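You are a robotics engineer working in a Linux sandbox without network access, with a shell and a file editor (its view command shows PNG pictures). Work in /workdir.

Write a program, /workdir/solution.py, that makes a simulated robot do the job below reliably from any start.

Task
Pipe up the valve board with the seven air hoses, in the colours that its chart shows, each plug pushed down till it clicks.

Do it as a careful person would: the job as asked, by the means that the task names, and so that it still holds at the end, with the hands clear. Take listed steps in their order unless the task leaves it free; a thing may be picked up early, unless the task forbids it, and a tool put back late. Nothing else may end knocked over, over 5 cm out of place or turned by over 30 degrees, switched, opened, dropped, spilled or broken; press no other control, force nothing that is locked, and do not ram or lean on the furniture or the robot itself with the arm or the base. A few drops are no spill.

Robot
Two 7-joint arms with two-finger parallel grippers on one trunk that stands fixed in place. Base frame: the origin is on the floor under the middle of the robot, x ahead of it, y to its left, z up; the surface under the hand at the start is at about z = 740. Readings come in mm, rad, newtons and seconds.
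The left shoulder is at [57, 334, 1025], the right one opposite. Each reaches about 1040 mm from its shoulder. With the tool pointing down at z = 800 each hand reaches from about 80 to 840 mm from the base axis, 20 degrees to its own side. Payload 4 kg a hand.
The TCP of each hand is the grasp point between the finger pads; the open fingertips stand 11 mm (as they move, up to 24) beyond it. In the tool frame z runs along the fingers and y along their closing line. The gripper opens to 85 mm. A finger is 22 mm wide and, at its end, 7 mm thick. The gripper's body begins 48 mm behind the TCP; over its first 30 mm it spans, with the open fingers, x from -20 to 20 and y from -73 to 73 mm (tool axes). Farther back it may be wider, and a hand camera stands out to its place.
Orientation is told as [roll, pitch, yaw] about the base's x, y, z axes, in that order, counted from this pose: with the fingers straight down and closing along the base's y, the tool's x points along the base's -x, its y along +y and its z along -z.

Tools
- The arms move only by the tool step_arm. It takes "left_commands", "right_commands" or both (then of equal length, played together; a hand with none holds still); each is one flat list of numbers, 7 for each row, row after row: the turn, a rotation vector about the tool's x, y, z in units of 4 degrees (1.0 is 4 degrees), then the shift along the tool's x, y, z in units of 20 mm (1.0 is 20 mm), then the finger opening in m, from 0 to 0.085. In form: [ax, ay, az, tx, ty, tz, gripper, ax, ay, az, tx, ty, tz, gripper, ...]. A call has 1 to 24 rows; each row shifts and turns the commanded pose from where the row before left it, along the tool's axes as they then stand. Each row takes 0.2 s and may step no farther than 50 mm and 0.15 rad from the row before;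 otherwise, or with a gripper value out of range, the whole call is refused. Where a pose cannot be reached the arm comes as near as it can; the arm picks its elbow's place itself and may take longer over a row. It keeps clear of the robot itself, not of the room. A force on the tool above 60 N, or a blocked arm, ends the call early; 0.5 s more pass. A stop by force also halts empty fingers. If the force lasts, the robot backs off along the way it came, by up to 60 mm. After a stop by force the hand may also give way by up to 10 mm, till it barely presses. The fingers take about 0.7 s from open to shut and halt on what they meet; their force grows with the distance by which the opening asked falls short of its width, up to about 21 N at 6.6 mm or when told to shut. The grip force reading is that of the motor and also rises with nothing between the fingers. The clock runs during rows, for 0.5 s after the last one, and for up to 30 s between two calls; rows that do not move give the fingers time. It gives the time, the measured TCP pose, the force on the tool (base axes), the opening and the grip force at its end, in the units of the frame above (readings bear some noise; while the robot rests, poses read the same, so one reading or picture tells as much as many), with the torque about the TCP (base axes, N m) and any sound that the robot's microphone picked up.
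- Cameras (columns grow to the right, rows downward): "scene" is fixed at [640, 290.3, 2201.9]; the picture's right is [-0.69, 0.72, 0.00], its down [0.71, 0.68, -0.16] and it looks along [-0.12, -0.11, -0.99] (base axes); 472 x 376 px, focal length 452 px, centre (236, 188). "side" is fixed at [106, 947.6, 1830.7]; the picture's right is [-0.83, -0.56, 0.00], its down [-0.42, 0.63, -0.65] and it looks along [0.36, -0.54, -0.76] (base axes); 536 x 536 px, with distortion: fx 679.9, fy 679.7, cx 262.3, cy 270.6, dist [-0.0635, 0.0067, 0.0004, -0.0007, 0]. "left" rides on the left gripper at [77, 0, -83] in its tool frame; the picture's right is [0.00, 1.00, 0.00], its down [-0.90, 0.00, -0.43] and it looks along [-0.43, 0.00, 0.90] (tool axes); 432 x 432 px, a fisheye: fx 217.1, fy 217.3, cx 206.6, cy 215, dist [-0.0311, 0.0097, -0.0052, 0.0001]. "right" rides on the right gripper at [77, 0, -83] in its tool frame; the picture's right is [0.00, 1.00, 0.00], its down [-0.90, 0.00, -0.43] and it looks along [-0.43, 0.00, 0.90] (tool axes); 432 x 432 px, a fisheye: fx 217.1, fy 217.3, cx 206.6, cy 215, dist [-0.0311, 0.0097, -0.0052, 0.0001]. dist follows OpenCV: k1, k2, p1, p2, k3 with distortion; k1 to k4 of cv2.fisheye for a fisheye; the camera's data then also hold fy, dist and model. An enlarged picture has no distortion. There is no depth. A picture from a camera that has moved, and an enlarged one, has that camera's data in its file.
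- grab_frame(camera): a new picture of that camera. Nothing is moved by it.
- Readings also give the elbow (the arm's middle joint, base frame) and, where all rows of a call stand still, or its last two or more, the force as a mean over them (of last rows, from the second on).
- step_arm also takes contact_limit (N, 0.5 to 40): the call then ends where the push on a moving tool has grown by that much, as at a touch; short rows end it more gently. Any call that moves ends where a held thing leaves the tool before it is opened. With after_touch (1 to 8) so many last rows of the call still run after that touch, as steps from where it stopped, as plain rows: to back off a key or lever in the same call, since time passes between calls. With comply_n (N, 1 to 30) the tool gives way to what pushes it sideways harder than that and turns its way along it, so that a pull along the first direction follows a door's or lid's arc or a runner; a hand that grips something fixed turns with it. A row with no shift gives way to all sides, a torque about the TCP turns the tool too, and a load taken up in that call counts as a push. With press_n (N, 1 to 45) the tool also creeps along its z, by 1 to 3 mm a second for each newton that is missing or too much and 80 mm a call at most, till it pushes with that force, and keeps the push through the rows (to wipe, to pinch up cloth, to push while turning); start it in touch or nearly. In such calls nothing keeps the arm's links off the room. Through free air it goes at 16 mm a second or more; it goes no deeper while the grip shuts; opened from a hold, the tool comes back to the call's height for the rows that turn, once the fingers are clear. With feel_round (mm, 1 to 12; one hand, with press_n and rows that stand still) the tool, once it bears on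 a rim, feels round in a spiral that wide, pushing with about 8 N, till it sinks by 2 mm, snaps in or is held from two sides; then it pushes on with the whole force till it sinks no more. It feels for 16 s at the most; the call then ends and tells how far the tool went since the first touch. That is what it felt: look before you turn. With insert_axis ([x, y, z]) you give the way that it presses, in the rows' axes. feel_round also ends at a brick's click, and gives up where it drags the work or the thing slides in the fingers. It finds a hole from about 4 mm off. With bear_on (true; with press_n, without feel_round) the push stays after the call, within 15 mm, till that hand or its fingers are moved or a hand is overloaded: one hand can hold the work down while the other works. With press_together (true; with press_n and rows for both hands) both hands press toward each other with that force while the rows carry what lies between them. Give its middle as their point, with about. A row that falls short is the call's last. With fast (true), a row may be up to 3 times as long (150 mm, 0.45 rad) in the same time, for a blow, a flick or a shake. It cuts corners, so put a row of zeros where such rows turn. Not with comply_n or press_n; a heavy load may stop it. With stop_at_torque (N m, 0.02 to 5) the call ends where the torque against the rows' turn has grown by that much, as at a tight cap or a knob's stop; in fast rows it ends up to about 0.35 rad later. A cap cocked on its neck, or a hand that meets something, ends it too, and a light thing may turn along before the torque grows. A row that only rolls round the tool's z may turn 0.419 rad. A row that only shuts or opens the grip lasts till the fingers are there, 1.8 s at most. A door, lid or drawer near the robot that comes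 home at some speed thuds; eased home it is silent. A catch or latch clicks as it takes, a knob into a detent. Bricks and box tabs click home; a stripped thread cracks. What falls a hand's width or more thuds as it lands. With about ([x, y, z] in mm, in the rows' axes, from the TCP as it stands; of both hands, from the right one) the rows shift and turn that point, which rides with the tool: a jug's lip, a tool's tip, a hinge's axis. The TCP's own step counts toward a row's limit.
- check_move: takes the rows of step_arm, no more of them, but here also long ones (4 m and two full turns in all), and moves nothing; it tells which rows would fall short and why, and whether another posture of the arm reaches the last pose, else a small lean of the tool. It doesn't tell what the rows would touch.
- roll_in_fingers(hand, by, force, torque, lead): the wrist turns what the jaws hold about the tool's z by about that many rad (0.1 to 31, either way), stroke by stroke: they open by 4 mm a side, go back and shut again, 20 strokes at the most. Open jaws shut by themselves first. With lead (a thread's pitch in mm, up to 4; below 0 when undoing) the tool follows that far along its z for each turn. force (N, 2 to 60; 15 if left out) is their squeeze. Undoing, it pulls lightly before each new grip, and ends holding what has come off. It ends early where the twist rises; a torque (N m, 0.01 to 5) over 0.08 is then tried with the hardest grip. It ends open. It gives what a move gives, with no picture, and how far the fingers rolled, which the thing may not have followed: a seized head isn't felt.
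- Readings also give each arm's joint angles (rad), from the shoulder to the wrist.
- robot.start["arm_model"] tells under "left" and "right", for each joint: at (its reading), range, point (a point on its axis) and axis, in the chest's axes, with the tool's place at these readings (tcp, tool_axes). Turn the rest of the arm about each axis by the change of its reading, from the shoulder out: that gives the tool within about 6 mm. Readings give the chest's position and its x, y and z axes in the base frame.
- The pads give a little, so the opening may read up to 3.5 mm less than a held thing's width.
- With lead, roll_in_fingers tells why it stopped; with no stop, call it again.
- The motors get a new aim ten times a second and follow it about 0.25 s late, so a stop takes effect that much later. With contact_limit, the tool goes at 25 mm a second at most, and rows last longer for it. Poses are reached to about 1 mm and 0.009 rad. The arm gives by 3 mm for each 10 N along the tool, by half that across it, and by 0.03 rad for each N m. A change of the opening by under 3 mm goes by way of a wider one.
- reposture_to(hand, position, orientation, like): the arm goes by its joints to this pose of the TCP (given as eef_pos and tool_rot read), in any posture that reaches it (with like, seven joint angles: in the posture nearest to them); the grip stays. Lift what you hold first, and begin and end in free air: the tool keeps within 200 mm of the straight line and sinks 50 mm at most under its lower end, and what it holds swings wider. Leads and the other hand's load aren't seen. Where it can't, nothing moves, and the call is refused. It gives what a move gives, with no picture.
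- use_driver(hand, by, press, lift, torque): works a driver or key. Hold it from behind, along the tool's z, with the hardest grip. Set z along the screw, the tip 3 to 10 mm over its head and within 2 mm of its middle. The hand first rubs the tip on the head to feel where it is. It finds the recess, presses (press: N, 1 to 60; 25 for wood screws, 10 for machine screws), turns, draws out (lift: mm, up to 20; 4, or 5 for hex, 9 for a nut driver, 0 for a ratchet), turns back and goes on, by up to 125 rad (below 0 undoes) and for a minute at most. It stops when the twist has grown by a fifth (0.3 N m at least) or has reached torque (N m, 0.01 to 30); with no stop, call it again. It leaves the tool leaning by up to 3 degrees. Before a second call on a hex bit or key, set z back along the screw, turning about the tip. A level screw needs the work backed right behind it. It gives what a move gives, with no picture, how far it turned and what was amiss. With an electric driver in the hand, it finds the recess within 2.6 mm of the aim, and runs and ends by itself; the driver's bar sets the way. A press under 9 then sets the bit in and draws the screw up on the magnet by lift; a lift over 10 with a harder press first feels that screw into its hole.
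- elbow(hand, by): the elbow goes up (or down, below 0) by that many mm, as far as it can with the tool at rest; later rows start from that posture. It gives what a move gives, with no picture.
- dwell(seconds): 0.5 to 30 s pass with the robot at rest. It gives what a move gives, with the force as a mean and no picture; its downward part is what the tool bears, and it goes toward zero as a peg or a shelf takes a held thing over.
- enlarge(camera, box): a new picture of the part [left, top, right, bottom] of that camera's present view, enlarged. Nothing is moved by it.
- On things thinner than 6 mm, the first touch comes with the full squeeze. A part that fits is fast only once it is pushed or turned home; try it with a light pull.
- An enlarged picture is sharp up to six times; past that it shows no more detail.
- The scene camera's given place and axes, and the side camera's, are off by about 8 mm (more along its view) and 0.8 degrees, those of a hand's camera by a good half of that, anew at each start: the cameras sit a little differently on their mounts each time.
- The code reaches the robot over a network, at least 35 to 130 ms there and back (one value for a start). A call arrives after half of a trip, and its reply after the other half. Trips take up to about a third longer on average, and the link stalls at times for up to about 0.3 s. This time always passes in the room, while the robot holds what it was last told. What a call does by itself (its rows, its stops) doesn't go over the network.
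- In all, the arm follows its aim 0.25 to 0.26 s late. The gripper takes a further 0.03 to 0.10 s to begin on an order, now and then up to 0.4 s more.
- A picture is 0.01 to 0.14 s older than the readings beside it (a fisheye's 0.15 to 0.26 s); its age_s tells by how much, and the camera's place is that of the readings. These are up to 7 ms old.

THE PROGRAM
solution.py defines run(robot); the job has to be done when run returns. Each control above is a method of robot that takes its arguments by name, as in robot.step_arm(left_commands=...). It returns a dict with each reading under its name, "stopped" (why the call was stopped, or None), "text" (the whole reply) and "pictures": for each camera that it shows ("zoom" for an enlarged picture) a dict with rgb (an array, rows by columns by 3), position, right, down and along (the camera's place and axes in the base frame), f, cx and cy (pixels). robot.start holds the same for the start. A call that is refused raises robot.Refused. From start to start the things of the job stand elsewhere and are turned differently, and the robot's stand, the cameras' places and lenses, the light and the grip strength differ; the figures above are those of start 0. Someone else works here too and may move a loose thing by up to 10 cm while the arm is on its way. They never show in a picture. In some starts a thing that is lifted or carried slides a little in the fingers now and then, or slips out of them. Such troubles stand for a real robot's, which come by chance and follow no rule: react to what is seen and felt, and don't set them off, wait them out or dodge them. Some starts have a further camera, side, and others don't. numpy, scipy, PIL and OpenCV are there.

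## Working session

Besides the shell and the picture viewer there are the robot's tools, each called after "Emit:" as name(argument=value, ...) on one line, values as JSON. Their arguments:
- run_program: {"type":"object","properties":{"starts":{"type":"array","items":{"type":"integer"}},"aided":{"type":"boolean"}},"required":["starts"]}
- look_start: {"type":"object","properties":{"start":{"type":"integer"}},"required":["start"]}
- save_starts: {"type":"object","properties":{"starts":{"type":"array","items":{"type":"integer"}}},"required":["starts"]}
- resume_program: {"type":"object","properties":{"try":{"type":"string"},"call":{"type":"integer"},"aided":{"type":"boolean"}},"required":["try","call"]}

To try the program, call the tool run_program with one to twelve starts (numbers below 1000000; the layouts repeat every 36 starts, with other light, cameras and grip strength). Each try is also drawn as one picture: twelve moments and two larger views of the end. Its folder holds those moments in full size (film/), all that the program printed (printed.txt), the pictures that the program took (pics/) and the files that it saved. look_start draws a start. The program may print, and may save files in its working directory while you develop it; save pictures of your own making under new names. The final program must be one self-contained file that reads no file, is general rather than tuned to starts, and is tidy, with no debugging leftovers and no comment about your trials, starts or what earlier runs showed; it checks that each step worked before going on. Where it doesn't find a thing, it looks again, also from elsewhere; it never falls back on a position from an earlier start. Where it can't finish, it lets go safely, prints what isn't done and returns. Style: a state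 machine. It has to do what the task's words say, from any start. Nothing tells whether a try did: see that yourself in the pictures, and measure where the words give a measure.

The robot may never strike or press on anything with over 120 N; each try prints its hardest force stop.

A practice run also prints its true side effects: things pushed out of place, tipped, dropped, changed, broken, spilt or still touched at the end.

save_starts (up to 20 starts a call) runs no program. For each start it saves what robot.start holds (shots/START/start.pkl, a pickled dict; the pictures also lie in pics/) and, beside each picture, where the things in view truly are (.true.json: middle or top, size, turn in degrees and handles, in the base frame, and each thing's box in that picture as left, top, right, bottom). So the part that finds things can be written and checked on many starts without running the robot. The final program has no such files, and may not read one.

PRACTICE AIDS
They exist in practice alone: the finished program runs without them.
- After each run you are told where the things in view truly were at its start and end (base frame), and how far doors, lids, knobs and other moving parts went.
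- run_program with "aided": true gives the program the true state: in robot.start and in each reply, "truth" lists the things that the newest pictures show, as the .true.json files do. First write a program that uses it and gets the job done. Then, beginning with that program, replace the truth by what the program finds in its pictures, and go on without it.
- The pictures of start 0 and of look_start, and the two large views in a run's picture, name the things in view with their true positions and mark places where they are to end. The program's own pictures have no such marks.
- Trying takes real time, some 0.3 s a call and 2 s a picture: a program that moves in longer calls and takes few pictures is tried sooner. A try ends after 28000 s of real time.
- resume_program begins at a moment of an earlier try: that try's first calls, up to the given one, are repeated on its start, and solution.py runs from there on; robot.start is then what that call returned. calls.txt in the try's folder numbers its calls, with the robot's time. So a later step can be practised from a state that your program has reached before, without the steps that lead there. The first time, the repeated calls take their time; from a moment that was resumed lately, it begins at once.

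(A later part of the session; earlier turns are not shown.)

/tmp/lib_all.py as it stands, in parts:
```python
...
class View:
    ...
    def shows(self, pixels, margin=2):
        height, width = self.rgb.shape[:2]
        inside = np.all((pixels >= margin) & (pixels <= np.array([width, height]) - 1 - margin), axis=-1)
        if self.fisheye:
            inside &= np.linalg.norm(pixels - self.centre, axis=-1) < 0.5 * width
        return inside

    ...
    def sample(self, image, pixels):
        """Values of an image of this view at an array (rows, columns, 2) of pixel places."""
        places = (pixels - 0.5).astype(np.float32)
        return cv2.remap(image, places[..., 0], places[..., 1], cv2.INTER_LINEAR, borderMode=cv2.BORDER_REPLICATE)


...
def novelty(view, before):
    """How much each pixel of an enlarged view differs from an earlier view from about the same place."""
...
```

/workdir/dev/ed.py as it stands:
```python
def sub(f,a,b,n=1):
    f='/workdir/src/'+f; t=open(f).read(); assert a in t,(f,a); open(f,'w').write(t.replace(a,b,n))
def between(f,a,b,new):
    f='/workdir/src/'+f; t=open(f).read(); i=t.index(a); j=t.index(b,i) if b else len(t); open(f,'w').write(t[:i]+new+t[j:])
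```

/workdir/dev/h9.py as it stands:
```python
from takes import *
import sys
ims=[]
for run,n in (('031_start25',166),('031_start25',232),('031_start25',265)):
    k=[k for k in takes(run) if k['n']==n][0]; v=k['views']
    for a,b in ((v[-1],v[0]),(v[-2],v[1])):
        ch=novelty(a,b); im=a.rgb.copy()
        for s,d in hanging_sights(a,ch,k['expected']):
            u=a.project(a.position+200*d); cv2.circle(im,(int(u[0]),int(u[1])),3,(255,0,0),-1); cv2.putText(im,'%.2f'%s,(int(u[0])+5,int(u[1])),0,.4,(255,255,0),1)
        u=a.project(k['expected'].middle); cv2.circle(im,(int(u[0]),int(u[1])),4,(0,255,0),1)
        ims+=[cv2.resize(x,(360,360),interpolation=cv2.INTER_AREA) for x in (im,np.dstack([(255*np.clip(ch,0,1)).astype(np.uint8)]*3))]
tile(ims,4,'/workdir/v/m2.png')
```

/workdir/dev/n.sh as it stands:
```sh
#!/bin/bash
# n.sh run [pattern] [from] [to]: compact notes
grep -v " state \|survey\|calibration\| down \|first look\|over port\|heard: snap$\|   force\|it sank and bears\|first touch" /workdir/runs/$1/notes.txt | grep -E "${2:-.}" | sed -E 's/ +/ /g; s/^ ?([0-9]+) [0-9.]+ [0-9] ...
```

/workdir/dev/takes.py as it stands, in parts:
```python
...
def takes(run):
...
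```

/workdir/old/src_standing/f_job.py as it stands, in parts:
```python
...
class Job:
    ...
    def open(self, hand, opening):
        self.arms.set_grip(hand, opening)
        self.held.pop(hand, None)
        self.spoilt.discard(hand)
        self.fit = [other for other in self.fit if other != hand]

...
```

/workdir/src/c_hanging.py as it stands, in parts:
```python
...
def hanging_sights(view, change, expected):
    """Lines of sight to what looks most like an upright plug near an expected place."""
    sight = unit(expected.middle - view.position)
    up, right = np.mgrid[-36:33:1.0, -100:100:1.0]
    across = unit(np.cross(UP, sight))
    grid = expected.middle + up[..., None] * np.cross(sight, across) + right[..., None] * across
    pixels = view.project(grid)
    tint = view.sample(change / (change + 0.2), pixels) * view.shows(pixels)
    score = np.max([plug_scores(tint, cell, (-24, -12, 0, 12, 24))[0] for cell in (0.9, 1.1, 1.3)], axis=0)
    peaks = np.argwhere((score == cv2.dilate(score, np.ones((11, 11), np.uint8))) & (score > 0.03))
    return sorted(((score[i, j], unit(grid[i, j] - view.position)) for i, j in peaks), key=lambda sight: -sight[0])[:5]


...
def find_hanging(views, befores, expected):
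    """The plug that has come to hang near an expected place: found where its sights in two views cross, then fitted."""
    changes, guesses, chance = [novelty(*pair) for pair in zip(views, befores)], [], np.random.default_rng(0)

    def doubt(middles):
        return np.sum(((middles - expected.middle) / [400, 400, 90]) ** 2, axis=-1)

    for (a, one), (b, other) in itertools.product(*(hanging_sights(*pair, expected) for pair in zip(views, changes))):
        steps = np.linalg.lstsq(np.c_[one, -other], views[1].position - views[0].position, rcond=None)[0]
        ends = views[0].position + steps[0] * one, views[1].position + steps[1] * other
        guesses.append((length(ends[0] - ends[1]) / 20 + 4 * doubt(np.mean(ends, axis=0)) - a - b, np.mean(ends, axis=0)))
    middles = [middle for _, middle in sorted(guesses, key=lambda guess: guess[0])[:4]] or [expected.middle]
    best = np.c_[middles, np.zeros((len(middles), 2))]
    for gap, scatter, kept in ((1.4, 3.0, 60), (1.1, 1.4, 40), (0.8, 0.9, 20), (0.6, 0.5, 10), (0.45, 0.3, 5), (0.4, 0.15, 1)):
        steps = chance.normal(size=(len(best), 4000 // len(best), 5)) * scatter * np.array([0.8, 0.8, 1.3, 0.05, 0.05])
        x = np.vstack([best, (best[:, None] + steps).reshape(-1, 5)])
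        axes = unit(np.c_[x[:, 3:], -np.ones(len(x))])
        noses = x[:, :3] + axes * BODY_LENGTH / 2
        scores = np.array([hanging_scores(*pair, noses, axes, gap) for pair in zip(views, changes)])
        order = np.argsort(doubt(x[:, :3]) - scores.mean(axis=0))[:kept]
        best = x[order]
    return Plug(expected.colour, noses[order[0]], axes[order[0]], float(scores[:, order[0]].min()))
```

View /workdir/v/m2.png

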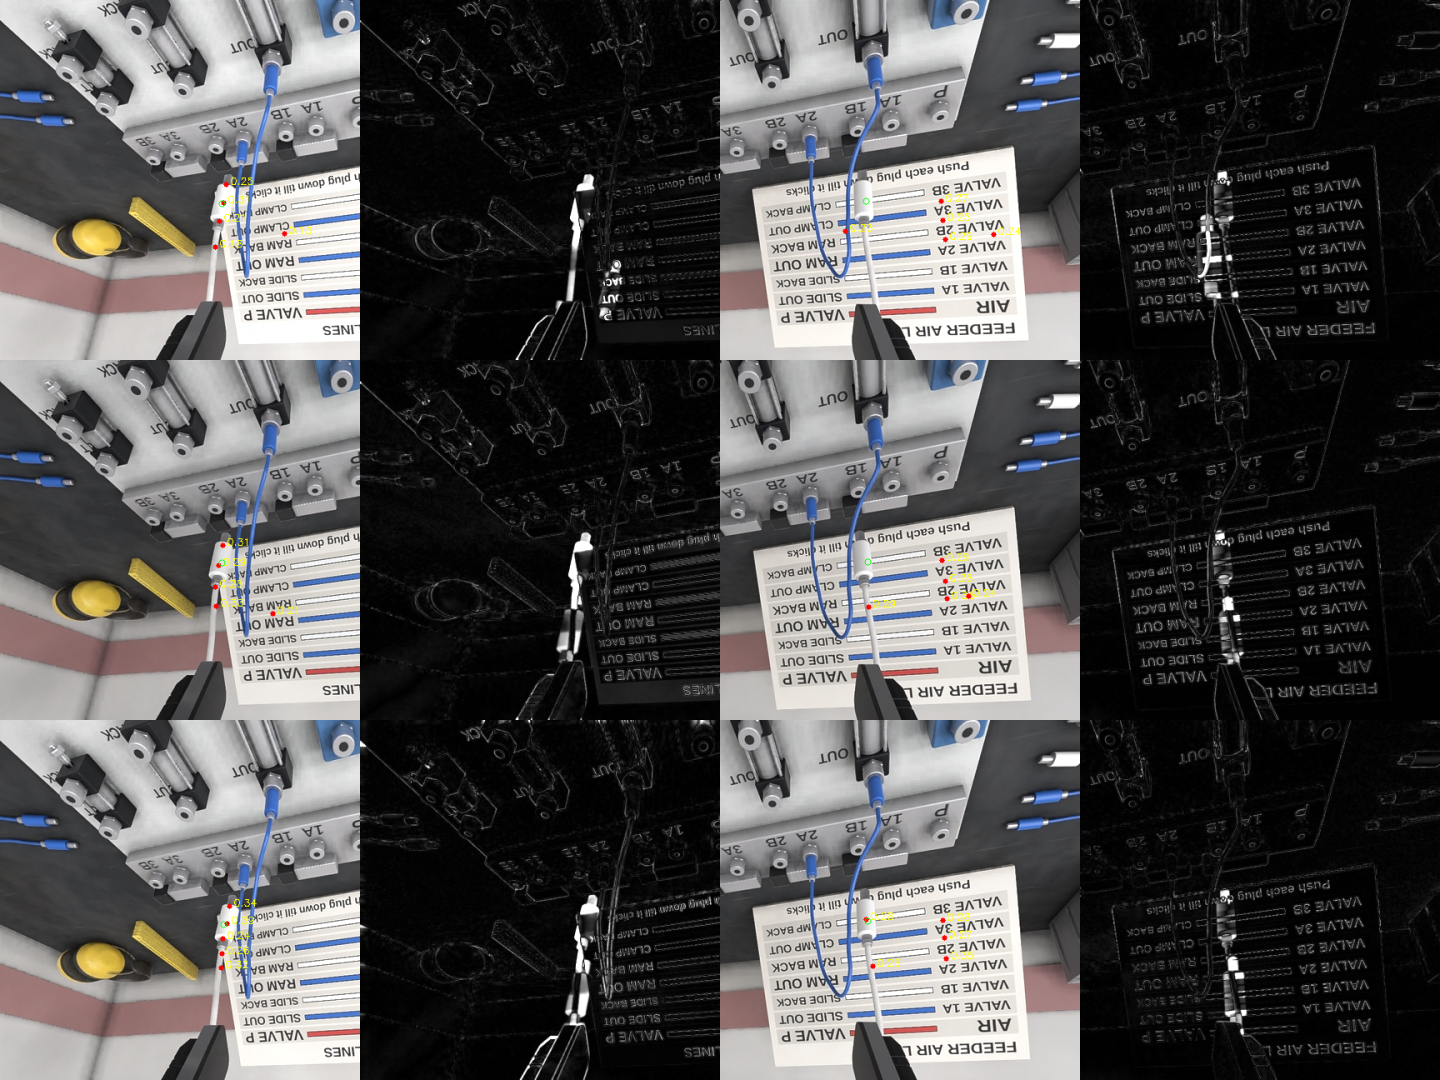

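```bash
cd /workdir; cat > /tmp/e.py <<'E'
from ed import *
sub('c_hanging.py',"""    tint = view.sample(change / (change + 0.2), pixels) * view.shows(pixels)
""","""    broad = cv2.morphologyEx(change, cv2.MORPH_OPEN, np.ones((5, 5), np.uint8))
    tint = view.sample(broad / (broad + 0.1), pixels) * view.shows(pixels)
""")
sub('c_hanging.py',"sorted(guesses, key=lambda guess: guess[0])[:4]] or [expected.middle]","sorted(guesses, key=lambda guess: guess[0])[:4]] + [expected.middle]")
E
./py /tmp/e.py; ./py dev/h8.py a 031_start2 031_start0 031_start25; ./py dev/h9.py
```

```text
start2 75 blue r [4. 3. 1.] dip 85 az -56 s 0.62 [ 2.   0.5 -0.9] 4 1.1s
start2 123 blue r [ 2.  6. -0.] dip 85 az -42 s 0.70 [ 0.6 -0.1 -0.1] 4 1.1s
start2 158 blue l [-12.  -9.  -1.] dip 86 az -104 s 0.66 [-0.2  0.4 -0. ] 4 1.1s
start2 243 white l [-15.   5.   6.] dip 85 az 0 s 0.54 [ 11.4  -9.3 -10.2] 3 1.1s
start2 277 white r [-18. -17.  -1.] dip 86 az -33 s 0.63 [ 0.4  0.5 -0.5] 3 1.1s
start2 364 white r [-1.  5. -6.] dip 85 az -129 s 0.62   1.1s
start2 405 white r [-7. -0. -2.] dip 86 az -86 s 0.69   1.1s
start2 446 white r [-6. -1. -2.] dip 86 az -64 s 0.66   1.1s
start2 459 white r [-5.  2. -3.] dip 86 az -108 s 0.68   1.1s
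start0 75 blue r [-6.  2. -1.] dip 87 az -98 s 0.69 [-0.2 -0.  -0.3] 3 1.0s
start0 102 blue l [-14.  19.   1.] dip 87 az 10 s 0.68 [-0.1 -0.6  0.7] 3 1.0s
start0 188 white l [ 5. 10. -3.] dip 83 az 85 s 0.23 [-15.2  -8.5  -0.2] 4 1.1s
start0 218 white l [ 5. -1. -5.] dip 86 az 39 s 0.65 [-0.6 -1.   0.6] 5 1.1s
start0 267 white l [ 7. -3. -6.] dip 85 az 16 s 0.66 [-2.2 -0.1  2.1] 5 1.1s
start0 317 white r [-8.  2. -7.] dip 88 az 120 s 0.54 [-0.4 -0.2  0. ] 4 1.1s
start0 401 white r [-2. -5. -5.] dip 87 az -89 s 0.62   1.1s
start0 422 white r [-2. -8. -5.] dip 87 az -84 s 0.65   1.0s
start0 463 white r [ 3. -7. -5.] dip 87 az -59 s 0.64   1.1s
start0 480 white r [-4. -5. -3.] dip 87 az -98 s 0.65   1.1s
start25 55 blue r [ 7.  3. -1.] dip 87 az -75 s 0.71 [0.  1.1 1.2] 3 1.1s
start25 84 blue l [ -6. -11.  -3.] dip 85 az -93 s 0.69 [ 0.9 -1.  -0.8] 4 1.1s
start25 166 white l [ 5. -1. -3.] dip 87 az 57 s 0.63   1.1s
start25 207 white l [ 5. -1. -2.] dip 86 az 35 s 0.65   1.1s
start25 232 white l [ 5. -3. -4.] dip 86 az 15 s 0.64   1.1s
start25 265 white l [ 6. -0. -5.] dip 86 az 55 s 0.65   1.1s
start25 304 white r [-10.  11.  -6.] dip 87 az 84 s 0.53   1.1s
start25 332 white r [-13.   4.  -6.] dip 87 az 118 s 0.59   1.2s
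start25 356 white r [-26.  11.  -6.] dip 87 az 144 s 0.57   1.1s
start25 372 white r [-12.  10.  -7.] dip 87 az 86 s 0.59   1.1s
```

View /workdir/v/m2.png

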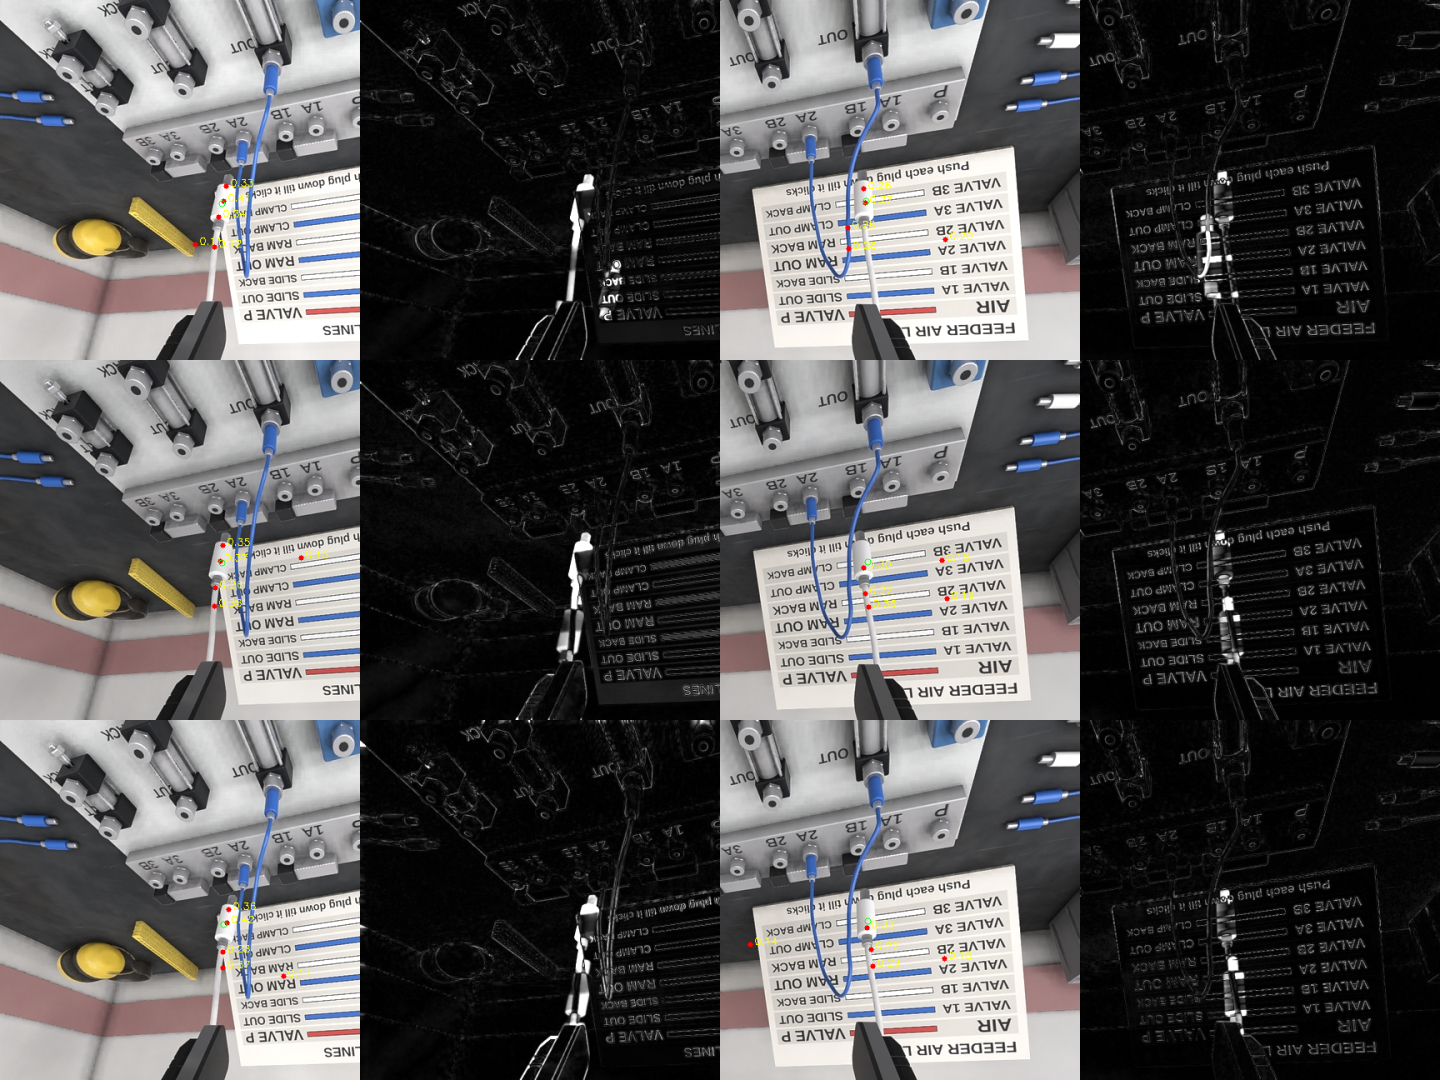

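```bash
cd /workdir; cat > dev/h10.py <<'E'
from takes import *
import sys
for run in sys.argv[1:]:
    log=pickle.load(open('/workdir/runs/%s/log.pkl'%run,'rb')); clock=[];c=0
    for n,k,r in log: c=r.get('clock',c); clock.append(c)
    for k in takes(run):
        v=k['views'][2:-1]; e=k['expected']; out=[]
        for i in range(0,len(v),3):
            g=v[i:i+3]; P=[]
            for x in g:
                T=[t for t in x.truth or () if t['name']==e.colour+' hose plug' and 880<t['centre'][2]<1050]
                if T: P.append(T[0]['centre'])
            m=max(int(np.sum(novelty(x,g[0])>0.2)) for x in g[1:])
            out.append('%d:%d/%s'%(clock[g[0].n]-clock[v[0].n],m,'%.0f'%np.ptp(np.array(P)[:,:2],axis=0).max() if P else '-'))
        print(run[9:],k['n'],e.colour[0],' '.join(out))
E
./py dev/h10.py 031_start2 031_start0 031_start25; grep -n "" runs/031_start0/calls.txt | sed -n 150,175p | cut -c1-120
```

```text
2 75 b 0:4623/17 3:966/1 6:25/0 9:40/0 12:21/0 15:19/0 18:9/0 21:26/0
2 123 b 0:15/0 3:38/0 6:54/0 9:31/0 12:43/0 15:32/0 18:42/0 21:24/0
2 158 b 0:6/0 3:6/0 6:8/0 9:6/0
2 243 w 0:5286/68 3:5346/12 6:4807/43 9:4485/41 12:4357/17 15:4192/7 18:3628/19 21:4026/13
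2 277 w 0:61/0 3:9/0 6:26/0 9:34/0
2 364 w 0:3909/- 3:4572/- 6:4171/- 9:4247/- 12:3695/- 15:4077/- 18:338/- 21:42/-
2 405 w 0:14/- 3:22/- 6:26/- 9:22/- 12:34/- 15:13/- 18:21/- 21:40/-
2 446 w 0:30/- 3:30/- 6:53/- 9:60/- 12:31/- 15:28/- 18:38/- 21:47/-
2 459 w 0:15/-
0 75 b 0:2634/12 2:2547/12 5:1712/3 8:338/0 10:18/0 13:47/0 16:11/0 19:19/0
0 102 b 0:1/0 2:0/0
0 188 w 0:1783/9 2:1655/6 5:3002/7 8:3002/7 10:2870/5 13:3995/5 16:1618/8 18:1682/5
0 218 w 0:27/0 2:38/0 5:39/0 8:3/0
0 267 w 0:27/0 2:11/0 5:52/0 8:3/0 10:11/0 13:14/0 16:34/0 18:18/0
0 317 w 0:18/0 2:4/0 5:23/0 8:17/0 10:21/0 13:26/0 16:13/0 19:21/0
0 401 w 0:4601/- 2:2277/- 5:404/- 8:25/- 10:31/- 13:10/-
0 422 w 0:34/- 2:23/- 5:9/-
0 463 w 0:14/- 2:7/- 5:20/- 8:22/- 10:21/- 13:16/- 16:20/- 19:6/-
0 480 w 0:19/- 2:13/-
25 55 b 0:3219/17 3:2450/3 6:11/0 8:0/0
25 84 b 0:31/0 2:27/0 5:19/0
25 166 w 0:2379/- 2:2361/- 5:137/- 8:32/- 11:353/- 14:69/- 17:60/-
25 207 w 0:23/- 3:17/- 5:269/- 8:154/- 11:61/- 14:34/- 17:7/- 20:45/-
25 232 w 0:36/- 2:43/- 5:15/- 8:5/-
25 265 w 0:102/- 2:113/- 5:31/- 8:32/- 11:26/- 14:42/-
25 304 w 0:1/- 2:11/- 5:7/- 8:11/- 11:11/-
25 332 w 0:3/- 2:0/- 5:2/- 8:3/- 11:0/-
25 356 w 0:2882/- 3:4028/- 5:3/- 8:5/-
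25 372 w 0:0/- 2:0/-
150:150 246.6 s step_arm
151:151 246.6 s enlarge
152:152 248.5 s step_arm
153:153 248.6 s enlarge
154:154 250.5 s step_arm
155:155 253.1 s dwell
156:156 253.1 s enlarge
157:157 253.1 s enlarge
158:158 253.2 s enlarge
159:159 255.8 s dwell
160:160 255.8 s enlarge
161:161 255.8 s enlarge
162:162 255.9 s enlarge
163:163 258.4 s dwell
164:164 258.5 s enlarge
165:165 258.5 s enlarge
166:166 258.6 s enlarge
167:167 261.2 s dwell
168:168 261.2 s enlarge
169:169 261.2 s enlarge
170:170 261.3 s enlarge
171:171 263.9 s dwell
172:172 263.9 s enlarge
173:173 263.9 s enlarge
174:174 264.0 s enlarge
175:175 266.6 s dwell
```

```bash
cd /workdir; for s in 2 0 25; do echo == $s; W=140 dev/n.sh 031_start$s 'taken|sit well|taker sees <' | cut -c1-125; done
```

```text
== 2
75 taker sees <blue [490. 34. 945.5] az-180 dip90 s0.99> | T-e [0. 0. 0.] tilt 4/0
80 in hand right taken <blue [ 2.1 0.3 36.1] az0 dip-61 sl29 s0.80> | T-e [-0.5 -0.8 0.2] tilt 1/1
80 TROUBLE the plug does not sit well in the fingers
123 taker sees <blue [487. 37. 944.5] az-180 dip90 s0.99> | T-e [0. 0. 0.] tilt 4/0
129 in hand right taken <blue [ 7.3 0.2 33.7] az0 dip-60 sl30 s0.72> | T-e [-1.6 -0.1 1.2] tilt 1/1
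158 taker sees <blue [473. 22. 943.5] az-180 dip90 s0.99> | T-e [0. 0. 0.] tilt 4/0
163 in hand left taken <blue [ 7.2 0.1 33.3] az0 dip-62 sl28 s0.71> | T-e [0.3 0.1 0.2] tilt 3/2
243 taker sees <white [480. -34. 940.5] az-180 dip90 s0.99> | T-e [0. 0. 0.] tilt 3/0
248 in hand left taken <white [ 8. 0.2 32.2] az0 dip-60 sl30 s0.67> | T-e [ 0.1 -0.5 0.6] tilt 1/0
277 taker sees <white [467. -46. 943.5] az-180 dip90 s0.99> | T-e [0. 0. 0.] tilt 3/0
281 in hand right taken <white [ 8.8 0.2 32.7] az0 dip-58 sl32 s0.73> | T-e [-0.1 0.2 0.4] tilt 1/2
364 taker sees <white [484. 35.3 938.8] az-109 dip84 s0.44>
405 taker sees <white [478.2 29.9 942.4] az-71 dip86 s0.31>
446 taker sees <white [470.9 27.7 970.3] az-154 dip74 s0.28>
459 taker sees <white [479.3 34.6 985.1] az166 dip87 s0.36>
== 0
75 taker sees <blue [479.1 32.4 943.7] az-68 dip87 s0.51> | T-e [ 0.2 0. -0.2] tilt 3/3
81 in hand right taken <blue [ 8.6 -0. 32.1] az0 dip-59 sl31 s0.73> | T-e [0.2 0.3 1.1] tilt 3/3
102 taker sees <blue [470.6 49.4 946.5] az2 dip87 s0.51> | T-e [ 0.1 -1.3 -0. ] tilt 3/3
106 in hand left taken <blue [ 7.7 0.2 33. ] az0 dip-60 sl30 s0.74> | T-e [-1.2 0.1 0.8] tilt 3/3
188 taker sees <white [475. -30. 941.5] az-180 dip90 s0.99> | T-e [0. 0. 0.] tilt 4/0
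218 taker sees <white [489. -33. 940.5] az-180 dip90 s0.99> | T-e [0. 0. 0.] tilt 5/0
224 in hand left taken <white [ 0.9 0.1 36.1] az0 dip-65 sl25 s0.73> | T-e [-1.6 -0.3 0.9] tilt 4/4
224 TROUBLE the plug does not sit well in the fingers
267 taker sees <white [489. -33. 941.5] az-180 dip90 s0.99> | T-e [0. 0. 0.] tilt 5/0
272 in hand left taken <white [ 7.1 0.2 33.4] az0 dip-63 sl27 s0.66> | T-e [-1.7 0.4 2.3] tilt 3/3
317 taker sees <white [477. -29. 938.5] az-180 dip90 s0.99> | T-e [0. 0. 0.] tilt 4/0
323 in hand right taken <white [ 8.8 -0. 32.4] az0 dip-58 sl32 s0.64> | T-e [-0.1 0.2 -0.3] tilt 3/2
401 taker sees <white [482.4 25.3 940.6] az-58 dip87 s0.37>
422 taker sees <white [482.5 21.7 939.6] az-71 dip86 s0.45>
463 taker sees <white [487.8 22.6 940.7] az-38 dip86 s0.37>
480 taker sees <white [480.3 24.5 941.6] az-94 dip87 s0.36>
== 25
55 taker sees <blue [492. 35. 945.5] az-180 dip90 s0.99> | T-e [0. 0. 0.] tilt 3/0
59 in hand right taken <blue [ 7.5 0.2 32.8] az0 dip-60 sl30 s0.72> | T-e [-1. -0. 2.1] tilt 2/0
84 taker sees <blue [480. 19. 941.5] az-180 dip90 s0.99> | T-e [0. 0. 0.] tilt 4/0
90 in hand left taken <blue [ 8.6 0.1 34.3] az0 dip-59 sl31 s0.71> | T-e [-0.1 -0.3 -0.2] tilt 4/1
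166 taker sees <white [430.1 7.4 977.5] az153 dip86 s0.23>
207 taker sees <white [499. -37.4 935.3] az30 dip85 s0.33>
232 taker sees <white [450.4 7.4 976.4] az176 dip70 s0.32>
265 taker sees <white [490.5 -30.2 940.9] az49 dip86 s0.54>
271 in hand left taken <white [ 7. -0.1 32.9] az0 dip-61 sl29 s0.66>
304 taker sees <white [475.6 -21.6 940.5] az87 dip86 s0.40>
332 taker sees <white [472.4 -28.2 940.7] az81 dip87 s0.33>
356 taker sees <white [459.8 -21.3 940.7] az167 dip89 s0.27>
372 taker sees <white [473.5 -22.8 939.9] az64 dip86 s0.41>
```

```bash
cd /workdir; W=230 dev/n.sh 031_start2 . 459 | head -14; W=230 dev/n.sh 031_start2 . 459 | tail -7; cat dev/fake.py | head -120
```

```text
459 expected <white [485. 30. 945.] az-180 dip90 s0.00>
459 taker sees <white [479.3 34.6 985.1] az166 dip87 s0.36>
459 TROUBLE no plug is seen to hang at the station
460 refused left [ 499.1 373.9 1280. 0. 0. 90. ] it found no way there; nothing moved
461 >> left hand out of reach, approached as far as the arm can: row 8 (row 8: joint 6 at its end (1 is at the shoulder); short by 19.0 mm and 0.07 rad)
461 TROUBLE out of reach
462 >> left hand out of reach, approached as far as the arm can: row 1 (row 1: joint 6 at its end (1 is at the shoulder); short by 17.0 mm and 0.052 rad)
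462 TROUBLE out of reach
463 >> left hand out of reach, approached as far as the arm can: row 1 (row 1: joint 6 at its end (1 is at the shoulder); short by 16.0 mm and 0.052 rad)
463 TROUBLE out of reach
464 >> left hand out of reach, approached as far as the arm can: row 1 (row 1: joint 6 at its end (1 is at the shoulder); short by 17.0 mm and 0.052 rad)
464 TROUBLE out of reach
465 >> left hand out of reach, approached as far as the arm can: row 1 (row 1: joint 6 at its end (1 is at the shoulder); short by 16.0 mm and 0.052 rad)
465 TROUBLE out of reach
469 TROUBLE out of reach
470 >> left hand out of reach, approached as far as the arm can: row 1 (row 1: joint 6 at its end (1 is at the shoulder); short by 14.0 mm and 0.052 rad)
470 TROUBLE out of reach
471 >> left hand out of reach, approached as far as the arm can: row 1 (row 1: joint 6 at its end (1 is at the shoulder); short by 17.0 mm and 0.052 rad)
471 TROUBLE out of reach
472 >> heard: thud
473 >> left hand out of reach, approached as far as the arm can: row 1 (row 1: joint 6 at its end (1 is at the shoulder); short by 3.0 mm and 0.0 rad)
# kinematic dry run of the whole job with made-up perception: reports reach/joint/wall/gap problems
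from lib import *
import sys
Plug.__repr__=lambda p:'<%s az%.0f>'%(p.nose.round(),azimuth(p.axis))
B=pickle.load(open('/workdir/dev/boards.pkl','rb'))
class R:
    Refused=KeyError
    def __init__(s,st):
        s.start=shot(st); s.k={h:Linkage(s.start,h) for h in HANDS}; s.j={h:np.array(s.start[h+'_joint angles']) for h in HANDS}
        s.q={h:np.r_[s.start[h+'_eef_pos'],np.degrees(s.start[h+'_tool_rot'])] for h in HANDS}; s.t=0; s.bad={}; s.at={}; s.tag=''
    def read(s):
        r={'stopped':None,'text':'heard: snap','pictures':{}}
        for h in HANDS: r.update({h+'_eef_pos':s.q[h][:3],h+'_tool_rot':np.radians(s.q[h][3:]),h+'_joint angles':s.j[h],h+'_opening':12.8,h+'_wrist_force':np.zeros(3)})
        return r
    def flag(s,what,v):
        if v>s.bad.get((s.tag,what),0): s.at[(s.tag,what)]=[s.q[h].round() for h in HANDS]+[s.k[h].placed(s.j[h])[0][3].round() for h in HANDS]
        s.bad[(s.tag,what)]=max(s.bad.get((s.tag,what),0),round(v))
    def check(s,moved,swing=False):
        J=s.job
        for h in moved:
            P=s.k[h].placed(s.j[h])[0]; over=np.maximum(LIM[:,0]-s.j[h],s.j[h]-LIM[:,1])
            if over.max()>0: s.flag(h[0]+'j%d'%(over.argmax()+1),over.max()/DEG)
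            if length(P[7]-s.q[h][:3])>3: s.flag(h[0]+'reach',length(P[7]-s.q[h][:3]))
            if not J.board: continue
            w=J.board.origin[1]+WALL_Y
            if P[3,1]<w+85: s.flag('elbowwall',w+85-P[3,1])
            if P[5,1]<w+72: s.flag('wristwall',w+72-P[5,1])
            room=J.planner.room(s.q[h])
            if room<(15 if swing else 0) and not s.tag.endswith(('enter','push_home','release')): s.flag(h[0]+('sroom' if swing else 'room'),15*swing-room)
            if swing and J.seated:
                b=hand_balls(s.q[h]); low=(b[:,2]-HAND_BALLS[:,3])[J.board.covers(b)].min(initial=2000)
                if low<915: s.flag(h[0]+'low',915-low)
            if abs(s.j[h][2])>1.2: s.flag(h[0]+'j3',abs(s.j[h][2])/DEG)
        g=hands_gap(*s.q.values())
        if g<25: s.flag('hands',25-g)
        a,b=[s.k[h].line(s.j[h]) for h in HANDS]
        g=np.linalg.norm(a[:,None]-b,axis=2).min()
        if g<170: s.flag("arms",170-g)
        if len(J.held)==2 and s.tag.endswith(('places','valve')):
            e=[J.held[h].from_tool(s.q[h]).at(-60) for h in HANDS]
            if length(e[0]-e[1])>318: s.flag('taut',length(e[0]-e[1]))
        if len(J.held)==1 and s.tag.endswith(('take','hang')):
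            h=next(iter(J.held)); d=dangling(J.held[h],s.q[h]); line=d.nose+UP*np.arange(0,300,10)[:,None]
            g=(np.linalg.norm(line[:,None]-hand_balls(s.q[OTHER[h]]),axis=2)-HAND_BALLS[:,3]).min()
            if g<35: s.flag('hose',35-g)
            if J.board.covers(d.nose) and d.nose[2]<935 and J.seated: s.flag('drag',935-d.nose[2])
    def step_arm(s,**k):
        rows={h:np.reshape(k[h+'_commands'],(-1,7)) for h in HANDS if h+'_commands' in k}
        for i in range(len(next(iter(rows.values())))):
            for h,r in rows.items():
                A=tool_axes(s.q[h][3:]); p=s.q[h][:3]+A@r[i,3:6]*20; A=A@turn(r[i,:3]*4*DEG)
                assert length(r[i,3:6])*20<=50 and length(r[i,:3])*4*DEG<=.15,(s.tag,r[i])
                s.q[h]=pose_of(p,A,s.q[h][5]); s.j[h]=s.k[h].follow(s.j[h],s.q[h])
            s.check(rows); s.t+=.2
        s.t+=.6; return s.read()
    def reposture_to(s,hand,position,orientation,like):
        a,b,p0,p1=s.j[hand],np.array(like),s.q[hand][:3],np.array(position); d=np.abs(b-a).max(); s.t+=.8+d/.35; s.nrep=getattr(s,'nrep',0)+1
        for u in np.linspace(0,1,int(d/.1)+2)[1:]:
            s.j[hand]=a+u*(b-a); P,A=s.k[hand].placed(s.j[hand]); s.q[hand]=pose_of(P[7],A[7:].T,s.q[hand][5]); s.check([hand],True)
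            off=np.linalg.norm(np.linspace(p0,p1,30)-P[7],axis=1).min()
            if off>170: s.flag(hand[0]+'dev',off)
            if P[7,2]<min(p0[2],p1[2])-35: s.flag(hand[0]+'sink',min(p0[2],p1[2])-P[7,2])
        return s.read()
    def dwell(s,**k): s.t+=k.get('seconds',0); return s.read()
    grab_frame=dwell
LIM=np.array(shot(0)['arm_model']['left']['range'])
class V: position=np.array([0,0,1000.])
def same(views,p,**k):
    p=p[0] if isinstance(p,list) else p
    return Plug(p.colour,p.nose,p.axis,1.0)
import lib
lib.fit_lying=same; lib.find_hanging=lambda v,b,e:same(0,e); lib.novelty=lambda a,b:np.zeros(1)
lib.fit_carried=lambda v,p:same(0,p); lib.find_hole=lambda *a:1
def true_plugs(st):
    H={}
    for f in glob.glob('/workdir/shots/%d/pics/*.true.json'%st):
        T=json.load(open(f)); T=T if isinstance(T,list) else T.get('things',T)
        for t in T:
            if 'hose plug' in t['name']:
                a=heading(t['yaw']+90); a*=-np.sign(a[1]*(t['centre'][1]-B[st][1])); H[tuple(t['centre'])]=Plug(t['name'].split()[0],t['centre']+11.5*a,a,1)
    P=list(H.values()); b=Board(*B[st]); rg=np.random.default_rng(st)
    for c,side,n in (('blue',1,2),('blue',-1,1),('white',1,1),('white',-1,2),('red',1,1)):
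        Q=[p for p in P if p.colour==c and side*(p.nose[1]-B[st][1])>0]; P=[p for p in P if p not in Q]
        Q=[p for i,p in enumerate(Q) if all(length(p.nose-o.nose)>5 for o in Q[:i])]
        while len(Q)<2*n:
            x=rg.uniform(-260,30); Q+=[Plug(c,b.to_base([x+d,side*250,746.5]),heading(-side*90+rg.uniform(-12,12)),1) for d in (0,40)]
        P+=Q
    return P
def dry(st,verbose=False):
    r=R(st); j=r.job=Job(r); P=true_plugs(st); j.arms.look=lambda *a,**k:V; j.clutter=lambda *a:0
    def survey(h):
        j.planner.chart_edge={1:130,-1:130}; j.rest(h,j.troubles)
        Q=[p for p in P if SIDE[h]*(p.nose[1]-B[st][1])>0]
        if 'cross' in verbose and h==j.waiting()[0][3] and any(p.colour==j.waiting()[0][2] and p not in Q for p in P): Q=[]
        return V,[Hose([p,p],np.array([p.at(-s) for s in range(0,200,10)])) for p in Q]
    j.survey=survey; lib.fit_board_and_mount=lambda s,b:(b,(CAMERA_AT,CAMERA_AXES),0); lib.find_board=lambda v:(Board(*B[st]),1)
    def note(*w):
        if w[0]=='state':
            r.tag=(j.line[0] if j.line else '')+' '+w[1]
            if w[1]=='pick':
                near=sorted([p for p in P if p.colour==j.plug.colour],key=lambda p:length(p.nose-j.plug.nose))[:2]
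                if len(near)>1 and length(near[1].nose-j.plug.nose)>60: near=near[:1]
                for p in near: P.remove(p)
        elif w[0]=='TROUBLE' or verbose and w[0] in verbose: print('  ',r.tag,*w)
    j.note=note; t=time.time(); j.run(); print(st,np.round(B[st][:2]),'t%.0f cpu%.0f rep%d'%(r.t,time.time()-t,getattr(r,'nrep',0)),'; '.join('%s %s %d'%(*k,v) for k,v in r.bad.items())[:700])
    if 'at' in verbose:
        for k,v in r.at.items():
            if r.bad[k]>9: print('    ',k,r.bad[k],*v)
if __name__=='__main__':
    np.set_printoptions(precision=0)
    for st in sys.argv[1].split(','): dry(int(st),sys.argv[2:])
```

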